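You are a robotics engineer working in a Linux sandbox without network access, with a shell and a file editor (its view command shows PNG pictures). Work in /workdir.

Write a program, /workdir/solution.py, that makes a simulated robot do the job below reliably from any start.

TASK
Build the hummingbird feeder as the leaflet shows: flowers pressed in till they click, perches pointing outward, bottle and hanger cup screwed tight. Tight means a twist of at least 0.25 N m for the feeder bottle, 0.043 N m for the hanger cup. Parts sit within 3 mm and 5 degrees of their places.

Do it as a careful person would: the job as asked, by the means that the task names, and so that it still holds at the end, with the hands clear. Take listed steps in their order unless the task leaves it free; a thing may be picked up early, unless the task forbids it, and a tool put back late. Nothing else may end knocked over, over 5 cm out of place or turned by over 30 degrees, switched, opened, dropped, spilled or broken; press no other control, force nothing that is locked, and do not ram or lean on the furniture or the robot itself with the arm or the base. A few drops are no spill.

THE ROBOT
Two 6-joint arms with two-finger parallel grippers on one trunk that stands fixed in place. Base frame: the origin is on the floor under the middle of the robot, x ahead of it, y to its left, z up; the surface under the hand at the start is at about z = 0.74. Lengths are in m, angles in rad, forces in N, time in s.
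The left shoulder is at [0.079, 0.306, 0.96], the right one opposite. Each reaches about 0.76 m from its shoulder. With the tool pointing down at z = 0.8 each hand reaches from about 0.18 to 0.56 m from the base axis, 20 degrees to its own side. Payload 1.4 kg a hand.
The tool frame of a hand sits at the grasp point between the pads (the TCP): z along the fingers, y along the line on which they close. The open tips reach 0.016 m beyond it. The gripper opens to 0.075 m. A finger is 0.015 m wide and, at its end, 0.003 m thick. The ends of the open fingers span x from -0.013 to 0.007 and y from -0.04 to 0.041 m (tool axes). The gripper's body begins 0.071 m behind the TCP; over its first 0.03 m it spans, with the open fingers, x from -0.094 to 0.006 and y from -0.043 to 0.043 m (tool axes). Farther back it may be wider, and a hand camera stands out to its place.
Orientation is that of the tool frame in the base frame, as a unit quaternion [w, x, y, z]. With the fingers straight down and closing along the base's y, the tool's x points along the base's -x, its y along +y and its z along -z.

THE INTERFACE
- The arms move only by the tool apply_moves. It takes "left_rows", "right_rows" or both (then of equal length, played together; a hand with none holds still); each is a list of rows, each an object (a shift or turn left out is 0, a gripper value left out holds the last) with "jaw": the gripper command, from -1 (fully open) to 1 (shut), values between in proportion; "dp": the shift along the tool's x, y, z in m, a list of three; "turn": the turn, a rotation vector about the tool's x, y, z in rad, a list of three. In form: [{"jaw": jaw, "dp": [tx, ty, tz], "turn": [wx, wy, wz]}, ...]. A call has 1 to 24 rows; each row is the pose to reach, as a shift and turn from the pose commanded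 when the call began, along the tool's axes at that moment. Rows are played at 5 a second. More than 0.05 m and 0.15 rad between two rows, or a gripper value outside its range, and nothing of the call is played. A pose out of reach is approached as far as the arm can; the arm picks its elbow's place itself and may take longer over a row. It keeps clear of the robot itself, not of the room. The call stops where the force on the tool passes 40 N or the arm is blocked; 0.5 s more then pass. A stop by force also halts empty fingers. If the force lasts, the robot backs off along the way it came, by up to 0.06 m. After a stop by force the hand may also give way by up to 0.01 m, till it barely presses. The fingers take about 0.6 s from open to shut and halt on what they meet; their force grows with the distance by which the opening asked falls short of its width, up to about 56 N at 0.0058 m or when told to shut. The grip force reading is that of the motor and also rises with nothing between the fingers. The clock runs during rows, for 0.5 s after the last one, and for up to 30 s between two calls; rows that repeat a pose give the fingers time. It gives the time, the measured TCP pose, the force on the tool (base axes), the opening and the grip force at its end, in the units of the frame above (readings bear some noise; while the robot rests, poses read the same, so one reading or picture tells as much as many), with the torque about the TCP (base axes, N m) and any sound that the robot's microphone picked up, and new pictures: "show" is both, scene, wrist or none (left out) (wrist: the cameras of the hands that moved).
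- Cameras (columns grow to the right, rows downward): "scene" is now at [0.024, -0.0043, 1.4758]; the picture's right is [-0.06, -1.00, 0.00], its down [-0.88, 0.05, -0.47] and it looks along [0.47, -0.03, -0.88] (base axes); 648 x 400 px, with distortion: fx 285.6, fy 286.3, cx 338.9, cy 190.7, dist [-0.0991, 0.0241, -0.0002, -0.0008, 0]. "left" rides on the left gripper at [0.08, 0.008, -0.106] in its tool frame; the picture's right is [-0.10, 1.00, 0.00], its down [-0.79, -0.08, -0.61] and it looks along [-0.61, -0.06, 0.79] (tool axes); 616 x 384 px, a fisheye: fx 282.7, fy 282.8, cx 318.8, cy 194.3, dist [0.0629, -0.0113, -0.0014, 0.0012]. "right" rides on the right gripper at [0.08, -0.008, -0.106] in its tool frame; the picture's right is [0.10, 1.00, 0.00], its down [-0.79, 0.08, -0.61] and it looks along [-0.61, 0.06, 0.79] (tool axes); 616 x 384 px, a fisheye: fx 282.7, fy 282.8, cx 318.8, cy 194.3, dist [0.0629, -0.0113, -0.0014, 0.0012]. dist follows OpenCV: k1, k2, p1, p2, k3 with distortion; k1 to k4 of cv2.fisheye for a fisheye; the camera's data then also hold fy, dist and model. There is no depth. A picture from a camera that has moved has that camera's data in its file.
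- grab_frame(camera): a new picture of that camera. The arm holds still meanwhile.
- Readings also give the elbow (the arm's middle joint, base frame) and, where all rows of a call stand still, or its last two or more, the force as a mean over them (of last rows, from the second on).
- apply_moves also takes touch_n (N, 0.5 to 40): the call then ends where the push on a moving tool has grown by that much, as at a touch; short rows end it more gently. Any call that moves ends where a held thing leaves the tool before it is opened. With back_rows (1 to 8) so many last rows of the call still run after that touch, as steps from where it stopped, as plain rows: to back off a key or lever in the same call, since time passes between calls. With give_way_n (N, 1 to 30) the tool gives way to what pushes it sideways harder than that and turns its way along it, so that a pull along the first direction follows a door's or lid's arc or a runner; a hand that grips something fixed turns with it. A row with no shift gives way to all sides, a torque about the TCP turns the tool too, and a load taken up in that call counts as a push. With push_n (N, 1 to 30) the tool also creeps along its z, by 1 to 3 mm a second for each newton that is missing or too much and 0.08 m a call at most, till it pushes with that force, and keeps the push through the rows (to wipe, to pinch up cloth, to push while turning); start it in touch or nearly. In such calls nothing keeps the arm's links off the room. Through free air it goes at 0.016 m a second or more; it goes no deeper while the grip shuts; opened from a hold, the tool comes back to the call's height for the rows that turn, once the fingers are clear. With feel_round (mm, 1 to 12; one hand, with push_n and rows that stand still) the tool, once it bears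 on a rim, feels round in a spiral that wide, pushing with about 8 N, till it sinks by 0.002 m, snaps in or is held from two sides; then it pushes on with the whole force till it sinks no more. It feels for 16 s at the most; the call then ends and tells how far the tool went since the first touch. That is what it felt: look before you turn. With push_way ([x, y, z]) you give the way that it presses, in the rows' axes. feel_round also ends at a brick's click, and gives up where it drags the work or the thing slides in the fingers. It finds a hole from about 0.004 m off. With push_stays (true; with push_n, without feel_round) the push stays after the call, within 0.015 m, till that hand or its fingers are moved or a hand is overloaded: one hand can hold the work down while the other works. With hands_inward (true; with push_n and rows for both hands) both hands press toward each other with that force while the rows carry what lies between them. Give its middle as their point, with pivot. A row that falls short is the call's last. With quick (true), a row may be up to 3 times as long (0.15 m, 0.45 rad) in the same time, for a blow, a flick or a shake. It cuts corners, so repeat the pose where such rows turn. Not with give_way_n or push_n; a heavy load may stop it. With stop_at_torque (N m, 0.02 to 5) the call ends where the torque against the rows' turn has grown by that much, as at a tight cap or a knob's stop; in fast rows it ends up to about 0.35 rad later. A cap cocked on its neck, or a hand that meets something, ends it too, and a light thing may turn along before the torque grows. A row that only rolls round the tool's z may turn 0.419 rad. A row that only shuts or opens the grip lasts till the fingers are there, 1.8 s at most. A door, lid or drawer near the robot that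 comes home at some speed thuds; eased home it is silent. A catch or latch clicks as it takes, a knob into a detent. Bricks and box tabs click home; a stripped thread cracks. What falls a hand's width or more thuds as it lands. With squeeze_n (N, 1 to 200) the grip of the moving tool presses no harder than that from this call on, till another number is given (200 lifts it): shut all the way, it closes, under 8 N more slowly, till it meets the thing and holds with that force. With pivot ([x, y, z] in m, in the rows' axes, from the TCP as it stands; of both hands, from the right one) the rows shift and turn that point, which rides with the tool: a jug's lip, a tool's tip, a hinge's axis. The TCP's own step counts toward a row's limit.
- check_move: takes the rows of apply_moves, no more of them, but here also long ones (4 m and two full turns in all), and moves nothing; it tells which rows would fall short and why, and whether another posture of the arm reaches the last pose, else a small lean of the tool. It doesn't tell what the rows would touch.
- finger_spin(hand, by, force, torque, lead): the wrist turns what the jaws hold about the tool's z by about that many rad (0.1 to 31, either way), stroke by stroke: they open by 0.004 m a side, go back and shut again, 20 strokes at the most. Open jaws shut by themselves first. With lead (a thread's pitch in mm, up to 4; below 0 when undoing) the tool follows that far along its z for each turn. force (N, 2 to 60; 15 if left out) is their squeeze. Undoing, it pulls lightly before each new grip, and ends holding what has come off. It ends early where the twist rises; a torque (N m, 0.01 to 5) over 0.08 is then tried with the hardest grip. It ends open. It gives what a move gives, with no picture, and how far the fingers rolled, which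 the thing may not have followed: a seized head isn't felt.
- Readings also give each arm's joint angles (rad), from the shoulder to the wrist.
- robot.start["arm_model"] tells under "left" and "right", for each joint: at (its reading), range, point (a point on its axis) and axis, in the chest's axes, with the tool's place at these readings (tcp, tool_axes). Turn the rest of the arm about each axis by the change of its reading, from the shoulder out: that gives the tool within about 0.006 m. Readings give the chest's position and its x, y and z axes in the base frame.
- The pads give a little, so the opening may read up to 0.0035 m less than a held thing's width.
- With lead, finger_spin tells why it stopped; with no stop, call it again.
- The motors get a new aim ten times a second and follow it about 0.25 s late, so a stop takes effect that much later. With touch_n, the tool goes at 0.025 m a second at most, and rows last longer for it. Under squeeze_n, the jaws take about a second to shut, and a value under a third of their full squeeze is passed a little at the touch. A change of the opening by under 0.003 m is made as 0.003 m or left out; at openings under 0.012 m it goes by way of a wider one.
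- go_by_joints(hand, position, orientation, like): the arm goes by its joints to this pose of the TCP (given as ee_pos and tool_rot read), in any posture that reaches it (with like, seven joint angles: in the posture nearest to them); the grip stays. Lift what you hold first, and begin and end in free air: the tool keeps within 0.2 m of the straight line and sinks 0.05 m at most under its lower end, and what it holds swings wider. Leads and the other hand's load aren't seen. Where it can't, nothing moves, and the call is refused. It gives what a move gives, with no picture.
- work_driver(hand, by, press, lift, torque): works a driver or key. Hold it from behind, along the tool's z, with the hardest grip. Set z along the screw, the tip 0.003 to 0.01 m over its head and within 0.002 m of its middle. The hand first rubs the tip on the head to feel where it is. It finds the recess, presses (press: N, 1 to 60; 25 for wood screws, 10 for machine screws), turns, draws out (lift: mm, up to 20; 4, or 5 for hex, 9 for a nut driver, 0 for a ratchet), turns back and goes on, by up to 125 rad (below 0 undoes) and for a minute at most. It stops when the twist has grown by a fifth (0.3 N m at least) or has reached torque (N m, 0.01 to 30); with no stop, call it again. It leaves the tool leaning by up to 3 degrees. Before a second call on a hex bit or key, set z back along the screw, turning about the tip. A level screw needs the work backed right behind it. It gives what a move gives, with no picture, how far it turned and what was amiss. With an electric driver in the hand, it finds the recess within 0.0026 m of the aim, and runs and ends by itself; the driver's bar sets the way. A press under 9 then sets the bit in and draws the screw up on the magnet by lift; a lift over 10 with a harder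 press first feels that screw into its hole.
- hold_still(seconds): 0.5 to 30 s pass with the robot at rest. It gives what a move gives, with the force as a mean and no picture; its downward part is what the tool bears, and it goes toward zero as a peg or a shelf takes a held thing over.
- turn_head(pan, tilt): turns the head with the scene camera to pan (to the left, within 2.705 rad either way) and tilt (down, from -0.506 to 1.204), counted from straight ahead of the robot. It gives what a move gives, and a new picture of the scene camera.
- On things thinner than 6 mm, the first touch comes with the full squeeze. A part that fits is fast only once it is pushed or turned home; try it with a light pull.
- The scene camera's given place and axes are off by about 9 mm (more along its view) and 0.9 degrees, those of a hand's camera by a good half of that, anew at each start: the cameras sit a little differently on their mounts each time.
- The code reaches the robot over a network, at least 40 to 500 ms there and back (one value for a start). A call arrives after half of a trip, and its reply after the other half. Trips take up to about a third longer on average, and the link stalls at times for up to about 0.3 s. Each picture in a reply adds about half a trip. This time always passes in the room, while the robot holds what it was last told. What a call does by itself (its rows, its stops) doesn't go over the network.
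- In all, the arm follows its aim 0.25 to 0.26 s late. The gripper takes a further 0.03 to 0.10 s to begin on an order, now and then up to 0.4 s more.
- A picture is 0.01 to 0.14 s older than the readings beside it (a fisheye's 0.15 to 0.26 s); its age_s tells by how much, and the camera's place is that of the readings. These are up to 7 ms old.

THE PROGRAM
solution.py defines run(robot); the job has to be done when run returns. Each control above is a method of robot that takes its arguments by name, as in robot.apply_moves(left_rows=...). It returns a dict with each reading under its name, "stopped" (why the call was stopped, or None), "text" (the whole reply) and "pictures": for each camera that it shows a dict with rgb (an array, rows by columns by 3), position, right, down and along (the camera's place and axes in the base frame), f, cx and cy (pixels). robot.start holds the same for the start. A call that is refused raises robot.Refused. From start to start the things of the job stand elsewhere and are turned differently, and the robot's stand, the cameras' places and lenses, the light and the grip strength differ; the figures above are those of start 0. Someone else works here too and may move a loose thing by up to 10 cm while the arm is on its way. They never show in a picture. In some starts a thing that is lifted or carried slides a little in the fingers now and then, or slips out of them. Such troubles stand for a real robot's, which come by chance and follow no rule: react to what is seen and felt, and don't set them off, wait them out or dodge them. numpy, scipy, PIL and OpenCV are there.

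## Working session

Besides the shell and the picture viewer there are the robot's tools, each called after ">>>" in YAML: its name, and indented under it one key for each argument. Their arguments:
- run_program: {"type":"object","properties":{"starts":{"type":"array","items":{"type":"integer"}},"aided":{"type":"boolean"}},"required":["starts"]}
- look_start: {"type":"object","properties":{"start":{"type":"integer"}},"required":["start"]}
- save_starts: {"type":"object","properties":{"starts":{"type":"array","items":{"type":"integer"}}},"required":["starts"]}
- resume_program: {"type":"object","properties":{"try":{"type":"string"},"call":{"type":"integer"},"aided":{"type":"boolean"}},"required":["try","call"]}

Start 0 reads:
time_s: 0.0
left_ee_pos: [0.3019, 0.3927, 0.9587]
left_tool_rot: [-0.005, -0.001, 1.0, 0.004]
left_force: [-0.3, -0.7, 0.6]
left_moment: [-0.01, 0.0, 0.01]
left_width: 0.0749
left_finger_force: 0.0
left_joint angles: [-0.307, 0.119, 0.0, 1.787, 1.243, 1.583, -0.305]
left_elbow: [0.109, 0.3151, 1.2219]
right_ee_pos: [0.3444, -0.2988, 0.9611]
right_tool_rot: [0.003, -0.002, 1.0, 0.004]
right_force: [0.1, 0.2, 0.6]
right_moment: [0.02, -0.02, -0.03]
right_width: 0.0749
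right_finger_force: 0.0
right_joint angles: [0.002, 0.211, 0.0, 1.665, 1.26, 1.564, -0.002]
right_elbow: [0.135, -0.2998, 1.218]
chest position: [-0.0, 0.0001, 0.9598]
chest axes: [[1.0, 0.0, 0.0], [0.0, 1.0, 0.0], [0.0, 0.0, 1.0]]
head pan, tilt: [-0.061, 1.086]
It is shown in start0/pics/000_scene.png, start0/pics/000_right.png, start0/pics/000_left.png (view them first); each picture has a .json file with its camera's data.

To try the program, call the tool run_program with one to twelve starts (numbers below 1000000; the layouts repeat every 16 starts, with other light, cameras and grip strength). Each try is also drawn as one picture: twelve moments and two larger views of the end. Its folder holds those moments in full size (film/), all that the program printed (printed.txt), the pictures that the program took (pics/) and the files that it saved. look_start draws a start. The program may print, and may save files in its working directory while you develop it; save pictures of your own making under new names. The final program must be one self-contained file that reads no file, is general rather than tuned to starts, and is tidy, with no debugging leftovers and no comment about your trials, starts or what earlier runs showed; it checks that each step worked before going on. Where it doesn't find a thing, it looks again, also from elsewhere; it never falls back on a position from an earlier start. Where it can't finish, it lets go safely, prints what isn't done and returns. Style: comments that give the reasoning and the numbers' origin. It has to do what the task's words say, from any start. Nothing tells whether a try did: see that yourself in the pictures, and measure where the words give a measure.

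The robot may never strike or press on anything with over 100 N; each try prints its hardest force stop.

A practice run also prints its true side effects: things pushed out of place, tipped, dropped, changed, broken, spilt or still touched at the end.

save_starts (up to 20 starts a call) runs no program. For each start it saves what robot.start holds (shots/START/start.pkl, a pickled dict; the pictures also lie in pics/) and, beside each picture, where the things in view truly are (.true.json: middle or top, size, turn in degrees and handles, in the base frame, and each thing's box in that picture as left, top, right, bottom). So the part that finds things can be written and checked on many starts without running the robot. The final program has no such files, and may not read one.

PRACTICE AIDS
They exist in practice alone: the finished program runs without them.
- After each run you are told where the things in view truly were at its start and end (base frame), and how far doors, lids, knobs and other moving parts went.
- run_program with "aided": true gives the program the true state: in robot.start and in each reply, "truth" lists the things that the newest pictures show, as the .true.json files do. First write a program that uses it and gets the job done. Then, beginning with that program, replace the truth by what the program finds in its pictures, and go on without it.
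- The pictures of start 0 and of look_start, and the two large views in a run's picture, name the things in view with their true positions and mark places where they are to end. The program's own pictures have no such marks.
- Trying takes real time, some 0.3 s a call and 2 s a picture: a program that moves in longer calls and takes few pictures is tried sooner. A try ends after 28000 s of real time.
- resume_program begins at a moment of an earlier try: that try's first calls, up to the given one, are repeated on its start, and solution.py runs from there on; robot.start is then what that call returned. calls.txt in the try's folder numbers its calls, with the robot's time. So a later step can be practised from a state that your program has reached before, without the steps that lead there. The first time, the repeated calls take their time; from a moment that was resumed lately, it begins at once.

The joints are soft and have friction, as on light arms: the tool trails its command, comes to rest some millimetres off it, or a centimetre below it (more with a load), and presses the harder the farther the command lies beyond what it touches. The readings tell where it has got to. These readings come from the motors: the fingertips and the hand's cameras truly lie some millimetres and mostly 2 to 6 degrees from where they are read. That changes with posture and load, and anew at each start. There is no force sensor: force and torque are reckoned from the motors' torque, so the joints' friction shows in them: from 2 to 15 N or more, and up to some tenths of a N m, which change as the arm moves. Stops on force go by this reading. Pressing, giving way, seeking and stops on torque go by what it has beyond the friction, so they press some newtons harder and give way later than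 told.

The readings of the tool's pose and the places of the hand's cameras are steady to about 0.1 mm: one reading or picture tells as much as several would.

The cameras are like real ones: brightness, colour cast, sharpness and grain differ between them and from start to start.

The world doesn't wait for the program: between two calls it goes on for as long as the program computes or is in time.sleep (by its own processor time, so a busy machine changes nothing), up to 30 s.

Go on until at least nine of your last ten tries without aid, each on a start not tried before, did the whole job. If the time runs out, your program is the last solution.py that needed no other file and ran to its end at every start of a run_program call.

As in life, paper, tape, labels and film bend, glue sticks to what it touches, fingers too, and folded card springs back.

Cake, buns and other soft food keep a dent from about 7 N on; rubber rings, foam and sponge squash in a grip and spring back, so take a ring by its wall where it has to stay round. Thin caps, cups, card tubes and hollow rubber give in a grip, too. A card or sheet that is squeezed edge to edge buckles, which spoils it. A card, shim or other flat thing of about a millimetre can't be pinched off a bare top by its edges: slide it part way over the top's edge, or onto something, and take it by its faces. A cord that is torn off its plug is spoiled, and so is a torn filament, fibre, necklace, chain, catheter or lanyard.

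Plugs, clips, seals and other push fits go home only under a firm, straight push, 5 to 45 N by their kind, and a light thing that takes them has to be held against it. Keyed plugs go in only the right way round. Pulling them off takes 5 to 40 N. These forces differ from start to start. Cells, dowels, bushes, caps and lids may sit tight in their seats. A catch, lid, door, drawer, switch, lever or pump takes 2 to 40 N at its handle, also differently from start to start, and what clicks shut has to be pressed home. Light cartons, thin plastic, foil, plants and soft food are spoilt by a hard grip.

```bash
cd /workdir; ls -laR . | head -50; cat start0/pics/*.json; nproc; free -g; python3 -c "import cv2, scipy, numpy; print(cv2.__version__, scipy.__version__, numpy.__version__)"; python3 --version; pip list 2>/dev/null
```

```text
.:
total 16
drwxr-xr-x  4 agent agent 4096 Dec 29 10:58 .
drwxr-xr-x 22 root  root  4096 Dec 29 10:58 ..
drwxr-xr-x  2 agent agent 4096 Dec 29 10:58 pics
drwxr-xr-x  3 agent agent 4096 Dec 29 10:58 start0

./pics:
total 8
drwxr-xr-x 2 agent agent 4096 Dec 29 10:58 .
drwxr-xr-x 4 agent agent 4096 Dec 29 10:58 ..

./start0:
total 12
drwxr-xr-x 3 agent agent 4096 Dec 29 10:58 .
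drwxr-xr-x 4 agent agent 4096 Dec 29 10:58 ..
drwxr-xr-x 2 agent agent 4096 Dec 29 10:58 pics

./start0/pics:
total 1232
drwxr-xr-x 2 agent agent   4096 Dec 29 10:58 .
drwxr-xr-x 3 agent agent   4096 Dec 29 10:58 ..
-rw-r--r-- 1 agent agent    275 Jan  1  1970 000_left.json
-rw-r--r-- 1 agent agent 382423 Jan  1  1970 000_left.png
-rw-r--r-- 1 agent agent    274 Jan  1  1970 000_right.json
-rw-r--r-- 1 agent agent 414295 Jan  1  1970 000_right.png
-rw-r--r-- 1 agent agent    277 Jan  1  1970 000_scene.json
-rw-r--r-- 1 agent agent 434287 Jan  1  1970 000_scene.png
{"position": [0.2238, 0.3995, 1.0664], "right": [0.0942, 0.9955, 0.0077], "down": [0.7941, -0.0798, 0.6026], "along": [0.6005, -0.0507, -0.798], "f": 282.7, "cx": 318.8, "cy": 194.3, "fy": 282.8, "dist": [0.0629, -0.0113, -0.0014, 0.0012], "model": "fisheye", "age_s": 0.205}{"position": [0.2638, -0.3067, 1.0668], "right": [-0.1029, 0.9947, 0.006], "down": [0.7839, 0.0774, 0.616], "along": [0.6122, 0.0681, -0.7877], "f": 282.7, "cx": 318.8, "cy": 194.3, "fy": 282.8, "dist": [0.0629, -0.0113, -0.0014, 0.0012], "model": "fisheye", "age_s": 0.206}{"position": [0.024, -0.0043, 1.4758], "right": [-0.061, -0.9981, 0.0], "down": [-0.8826, 0.0539, -0.467], "along": [0.4661, -0.0285, -0.8843], "f": 285.6, "cx": 338.9, "cy": 190.7, "fy": 286.3, "dist": [-0.0991, 0.0241, -0.0002, -0.0008, 0], "model": "radial", "age_s": 0.051}2
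               total        used        free      shared  buff/cache   available
Mem:               3           0           3           0           0           3
Swap:              0           0           0
4.12.0 1.16.1 2.3.5
Python 3.13.15
```

View /workdir/start0/pics/000_scene.png

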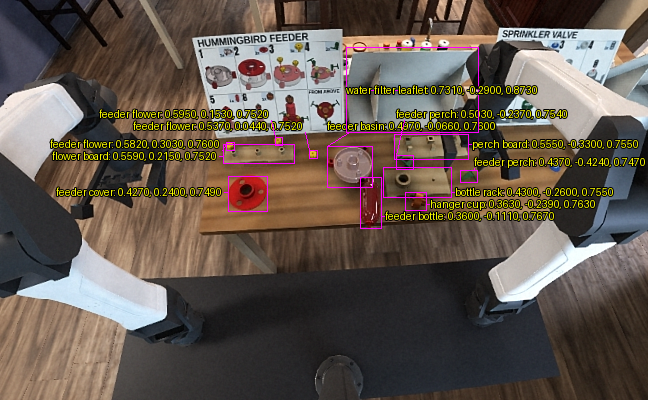

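View /workdir/start0/pics/000_right.png

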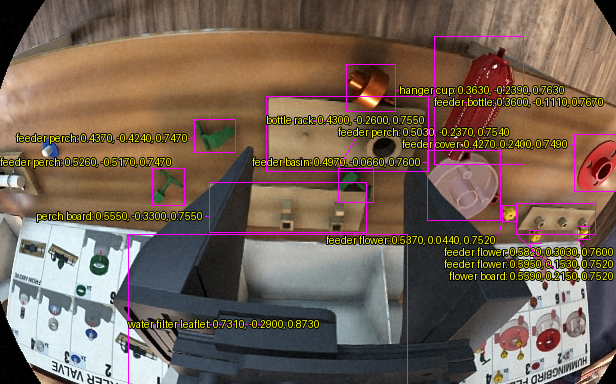

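View /workdir/start0/pics/000_left.png

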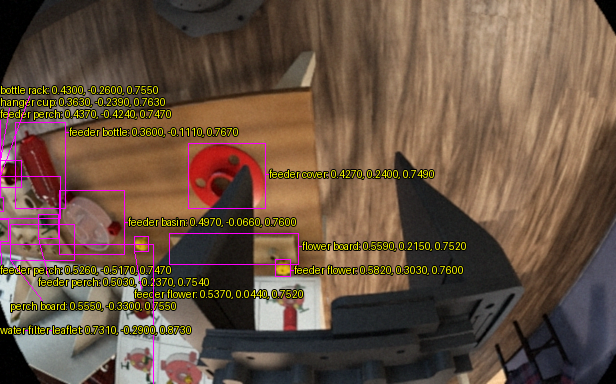

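>>> save_starts:
  starts: [0,1,2,3,4,5,6,7,8,9,10,11,12,13,14,15]

```text
shots/0: start.pkl, pics/000_scene.true.json, pics/000_right.true.json, pics/000_left.true.json
shots/1: start.pkl, pics/000_scene.true.json, pics/000_right.true.json, pics/000_left.true.json
shots/2: start.pkl, pics/000_scene.true.json, pics/000_right.true.json, pics/000_left.true.json
shots/3: start.pkl, pics/000_scene.true.json, pics/000_right.true.json, pics/000_left.true.json
shots/4: start.pkl, pics/000_scene.true.json, pics/000_right.true.json, pics/000_left.true.json
shots/5: start.pkl, pics/000_scene.true.json, pics/000_right.true.json, pics/000_left.true.json
shots/6: start.pkl, pics/000_scene.true.json, pics/000_right.true.json, pics/000_left.true.json
shots/7: start.pkl, pics/000_scene.true.json, pics/000_right.true.json, pics/000_left.true.json
shots/8: start.pkl, pics/000_scene.true.json, pics/000_right.true.json, pics/000_left.true.json
shots/9: start.pkl, pics/000_scene.true.json, pics/000_right.true.json, pics/000_left.true.json
shots/10: start.pkl, pics/000_scene.true.json, pics/000_right.true.json, pics/000_left.true.json
shots/11: start.pkl, pics/000_scene.true.json, pics/000_right.true.json, pics/000_left.true.json
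shots/12: start.pkl, pics/000_scene.true.json, pics/000_right.true.json, pics/000_left.true.json
shots/13: start.pkl, pics/000_scene.true.json, pics/000_right.true.json, pics/000_left.true.json
shots/14: start.pkl, pics/000_scene.true.json, pics/000_right.true.json, pics/000_left.true.json
shots/15: start.pkl, pics/000_scene.true.json, pics/000_right.true.json, pics/000_left.true.json
```

```bash
cd /workdir; ls -R shots/0; cat shots/0/pics/000_scene.true.json; python3 -c "
import pickle
d=pickle.load(open('shots/0/start.pkl','rb'))
for k,v in d.items():
    if k=='pictures':
        for c,p in v.items(): print(c,{a:(b if a!='rgb' else b.shape) for a,b in p.items()})
    else: print(k,':',v)
"
```

```text
shots/0:
pics
start.pkl

shots/0/pics:
000_left.json
000_left.png
000_left.true.json
000_right.json
000_right.png
000_right.true.json
000_scene.json
000_scene.png
000_scene.true.json
{"time_s": 0.0, "things": [{"name": "feeder basin", "centre": [0.497, -0.066, 0.76], "size": [0.136, 0.131, 0.04], "yaw": 170.0, "tilt": 0, "foot_top_z": [0.74, 0.78], "box": [327, 146, 372, 187]}, {"name": "feeder cover", "centre": [0.427, 0.24, 0.749], "size": [0.114, 0.113, 0.018], "yaw": -121.0, "tilt": 0, "foot_top_z": [0.74, 0.758], "box": [228, 176, 267, 211]}, {"name": "feeder perch", "centre": [0.526, -0.517, 0.747], "size": [0.043, 0.042, 0.034], "yaw": 135.0, "tilt": 34, "foot_top_z": [0.721, 0.773]}, {"name": "feeder perch", "centre": [0.503, -0.237, 0.754], "size": [0.043, 0.042, 0.034], "yaw": 57.0, "tilt": 90, "foot_top_z": [0.727, 0.781], "box": [396, 155, 413, 169]}, {"name": "feeder perch", "centre": [0.437, -0.424, 0.747], "size": [0.043, 0.042, 0.034], "yaw": -76.0, "tilt": 34, "foot_top_z": [0.721, 0.773], "box": [460, 170, 477, 182]}, {"name": "feeder flower", "centre":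 [0.537, 0.044, 0.752], "size": [0.025, 0.025, 0.024], "yaw": 21.0, "tilt": 0, "foot_top_z": [0.74, 0.763], "box": [309, 150, 317, 158]}, {"name": "feeder flower", "centre": [0.582, 0.303, 0.76], "size": [0.025, 0.025, 0.024], "yaw": 163.0, "tilt": 0, "foot_top_z": [0.748, 0.771], "box": [226, 142, 234, 150]}, {"name": "feeder flower", "centre": [0.595, 0.153, 0.752], "size": [0.025, 0.025, 0.024], "yaw": -148.0, "tilt": 0, "foot_top_z": [0.74, 0.763], "box": [275, 137, 282, 145]}, {"name": "feeder bottle", "centre": [0.36, -0.111, 0.767], "size": [0.056, 0.056, 0.147], "yaw": 82.0, "tilt": 90, "foot_top_z": [0.735, 0.8], "box": [360, 177, 381, 228]}, {"name": "hanger cup", "centre": [0.363, -0.239, 0.763], "size": [0.046, 0.046, 0.059], "yaw": 65.0, "tilt": 90, "foot_top_z": [0.74, 0.786], "box": [405, 192, 426, 210]}, {"name": "bottle rack", "centre": [0.43, -0.26, 0.755], "size": [0.19, 0.09, 0.03], "yaw": -90.0, "tilt": 0, "foot_top_z": [0.74, 0.77], "box": [383, 167, 451, 197]}, {"name": "perch board", "centre": [0.555, -0.33, 0.755], "size": [0.23, 0.08, 0.029], "yaw": -90.0, "tilt": 0, "foot_top_z": [0.74, 0.769], "box": [394, 134, 468, 159]}, {"name": "flower board", "centre": [0.559, 0.215, 0.752], "size": [0.22, 0.06, 0.024], "yaw": -91.0, "tilt": 0, "foot_top_z": [0.74, 0.764], "box": [223, 144, 294, 163]}, {"name": "water filter leaflet", "centre": [0.731, -0.29, 0.873], "size": [0.42, 0.193, 0.265], "yaw": 90.0, "tilt": 0, "foot_top_z": [0.74, 1.005], "box": [346, 47, 478, 132]}]}stopped : None
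text : time_s: 0.0
left_ee_pos: [0.3019, 0.3927, 0.9587]
left_tool_rot: [-0.005, -0.001, 1.0, 0.004]
left_force: [-0.3, -0.7, 0.6]
left_moment: [-0.01, 0.0, 0.01]
left_width: 0.0749
left_finger_force: 0.0
left_joint angles: [-0.307, 0.119, 0.0, 1.787, 1.243, 1.583, -0.305]
left_elbow: [0.109, 0.3151, 1.2219]
right_ee_pos: [0.3444, -0.2988, 0.9611]
right_tool_rot: [0.003, -0.002, 1.0, 0.004]
right_force: [0.1, 0.2, 0.6]
right_moment: [0.02, -0.02, -0.03]
right_width: 0.0749
right_finger_force: 0.0
right_joint angles: [0.002, 0.211, 0.0, 1.665, 1.26, 1.564, -0.002]
right_elbow: [0.135, -0.2998, 1.218]
chest position: [-0.0, 0.0001, 0.9598]
chest axes: [[1.0, 0.0, 0.0], [0.0, 1.0, 0.0], [0.0, 0.0, 1.0]]
head pan, tilt: [-0.061, 1.086]
time_s : 0.0
left_ee_pos : [0.3019, 0.3927, 0.9587]
left_tool_rot : [-0.005, -0.001, 1.0, 0.004]
left_force : [-0.3, -0.7, 0.6]
left_moment : [-0.01, 0.0, 0.01]
left_width : 0.0749
left_finger_force : 0.0
left_joint angles : [-0.307, 0.119, 0.0, 1.787, 1.243, 1.583, -0.305]
left_elbow : [0.109, 0.3151, 1.2219]
right_ee_pos : [0.3444, -0.2988, 0.9611]
right_tool_rot : [0.003, -0.002, 1.0, 0.004]
right_force : [0.1, 0.2, 0.6]
right_moment : [0.02, -0.02, -0.03]
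right_width : 0.0749
right_finger_force : 0.0
right_joint angles : [0.002, 0.211, 0.0, 1.665, 1.26, 1.564, -0.002]
right_elbow : [0.135, -0.2998, 1.218]
chest position : [-0.0, 0.0001, 0.9598]
chest axes : [[1.0, 0.0, 0.0], [0.0, 1.0, 0.0], [0.0, 0.0, 1.0]]
head pan, tilt : [-0.061, 1.086]
scene {'position': array([ 0.024 , -0.0043,  1.4758]), 'right': array([-0.061 , -0.9981,  0.    ]), 'down': array([-0.8826,  0.0539, -0.467 ]), 'along': array([ 0.4661, -0.0285, -0.8843]), 'f': 285.6, 'cx': 338.9, 'cy': 190.7, 'fy': 286.3, 'dist': array([-0.0991,  0.0241, -0.0002, -0.0008,  0.    ]), 'model': 'radial', 'age_s': 0.051, 'rgb': (400, 648, 3)}
right {'position': array([ 0.2638, -0.3067,  1.0668]), 'right': array([-0.1029,  0.9947,  0.006 ]), 'down': array([0.7839, 0.0774, 0.616 ]), 'along': array([ 0.6122,  0.0681, -0.7877]), 'f': 282.7, 'cx': 318.8, 'cy': 194.3, 'fy': 282.8, 'dist': array([ 0.0629, -0.0113, -0.0014,  0.0012]), 'model': 'fisheye', 'age_s': 0.206, 'rgb': (384, 616, 3)}
left {'position': array([0.2238, 0.3995, 1.0664]), 'right': array([0.0942, 0.9955, 0.0077]), 'down': array([ 0.7941, -0.0798,  0.6026]), 'along': array([ 0.6005, -0.0507, -0.798 ]), 'f': 282.7, 'cx': 318.8, 'cy': 194.3, 'fy': 282.8, 'dist': array([ 0.0629, -0.0113, -0.0014,  0.0012]), 'model': 'fisheye', 'age_s': 0.205, 'rgb': (384, 616, 3)}
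arm_model : {'left': {'at': [-0.30718, 0.11833, 0.0, 1.78687, 1.2432, 1.58266, -0.30596], 'range': [[-2.58309, 3.01942], [-1.53589, 2.05949], [0.0, 0.0], [0.03491, 3.05433], [-1.53589, 1.53589], [0.03491, 3.10669], [-2.05949, 2.05949]], 'point': [[0.06, 0.3, -0.0409], [0.0791, 0.306, 0.0], [0.0791, 0.306, 0.0], [0.1088, 0.3154, 0.2622], [0.3481, 0.3914, 0.2384], [0.3853, 0.4032, 0.1642], [0.3473, 0.3916, 0.1291]], 'axis': [[0.0, 0.0, -1.0], [-0.3024, 0.9532, 0.0], [0.0, 0.0, 0.0], [-0.3024, 0.9532, 0.0], [-0.3024, 0.9532, 0.0], [0.9532, 0.3024, -0.0067], [0.01, -0.0092, 0.9999]], 'slides': [False, False, False, False, False, False, False], 'tcp': [0.302, 0.3927, -0.0014], 'tool_axes': [[-1.0, -0.0012, 0.01], [-0.0011, 1.0, 0.0092], [-0.01, 0.0092, -0.9999]]}, 'right': {'at': [0.00122, 0.21136, 0.0, 1.6647, 1.2603, 1.56382, -0.00209], 'range': [[-2.58309, 3.01942], [-1.53589, 2.05949], [0.0, 0.0], [0.03491, 3.05433], [-1.53589, 1.53589], [0.03491, 3.10669], [-2.05949, 2.05949]], 'point': [[0.06, -0.3, -0.0409], [0.08, -0.3, 0.0], [0.08, -0.3, 0.0], [0.1354, -0.2999, 0.2581], [0.3871, -0.2996, 0.2418], [0.427, -0.2996, 0.168], [0.3877, -0.2994, 0.1325]], 'axis': [[0.0, 0.0, 1.0], [-0.0012, 1.0, 0.0], [0.0, 0.0, 0.0], [-0.0012, 1.0, 0.0], [-0.0012, 1.0, 0.0], [-1.0, -0.0012, -0.0054], [0.0054, 0.007, -1.0]], 'slides': [False, False, False, False, False, False, False], 'tcp': [0.3444, -0.2986, 0.0012], 'tool_axes': [[-1.0, -0.0034, -0.0054], [-0.0034, 1.0, 0.007], [0.0054, 0.007, -1.0]]}}
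```

```bash
cd /workdir; mkdir -p dev tmp; python3 -c "
import cv2
im=cv2.imread('shots/0/pics/000_scene.png')
c=im[20:240,180:500]
cv2.imwrite('tmp/a.png',cv2.resize(c,None,fx=4,fy=4,interpolation=cv2.INTER_CUBIC))
c=im[25:135,185:350]
cv2.imwrite('tmp/b.png',cv2.resize(c,None,fx=8,fy=8,interpolation=cv2.INTER_CUBIC))
"
```

```text
(no output)
```

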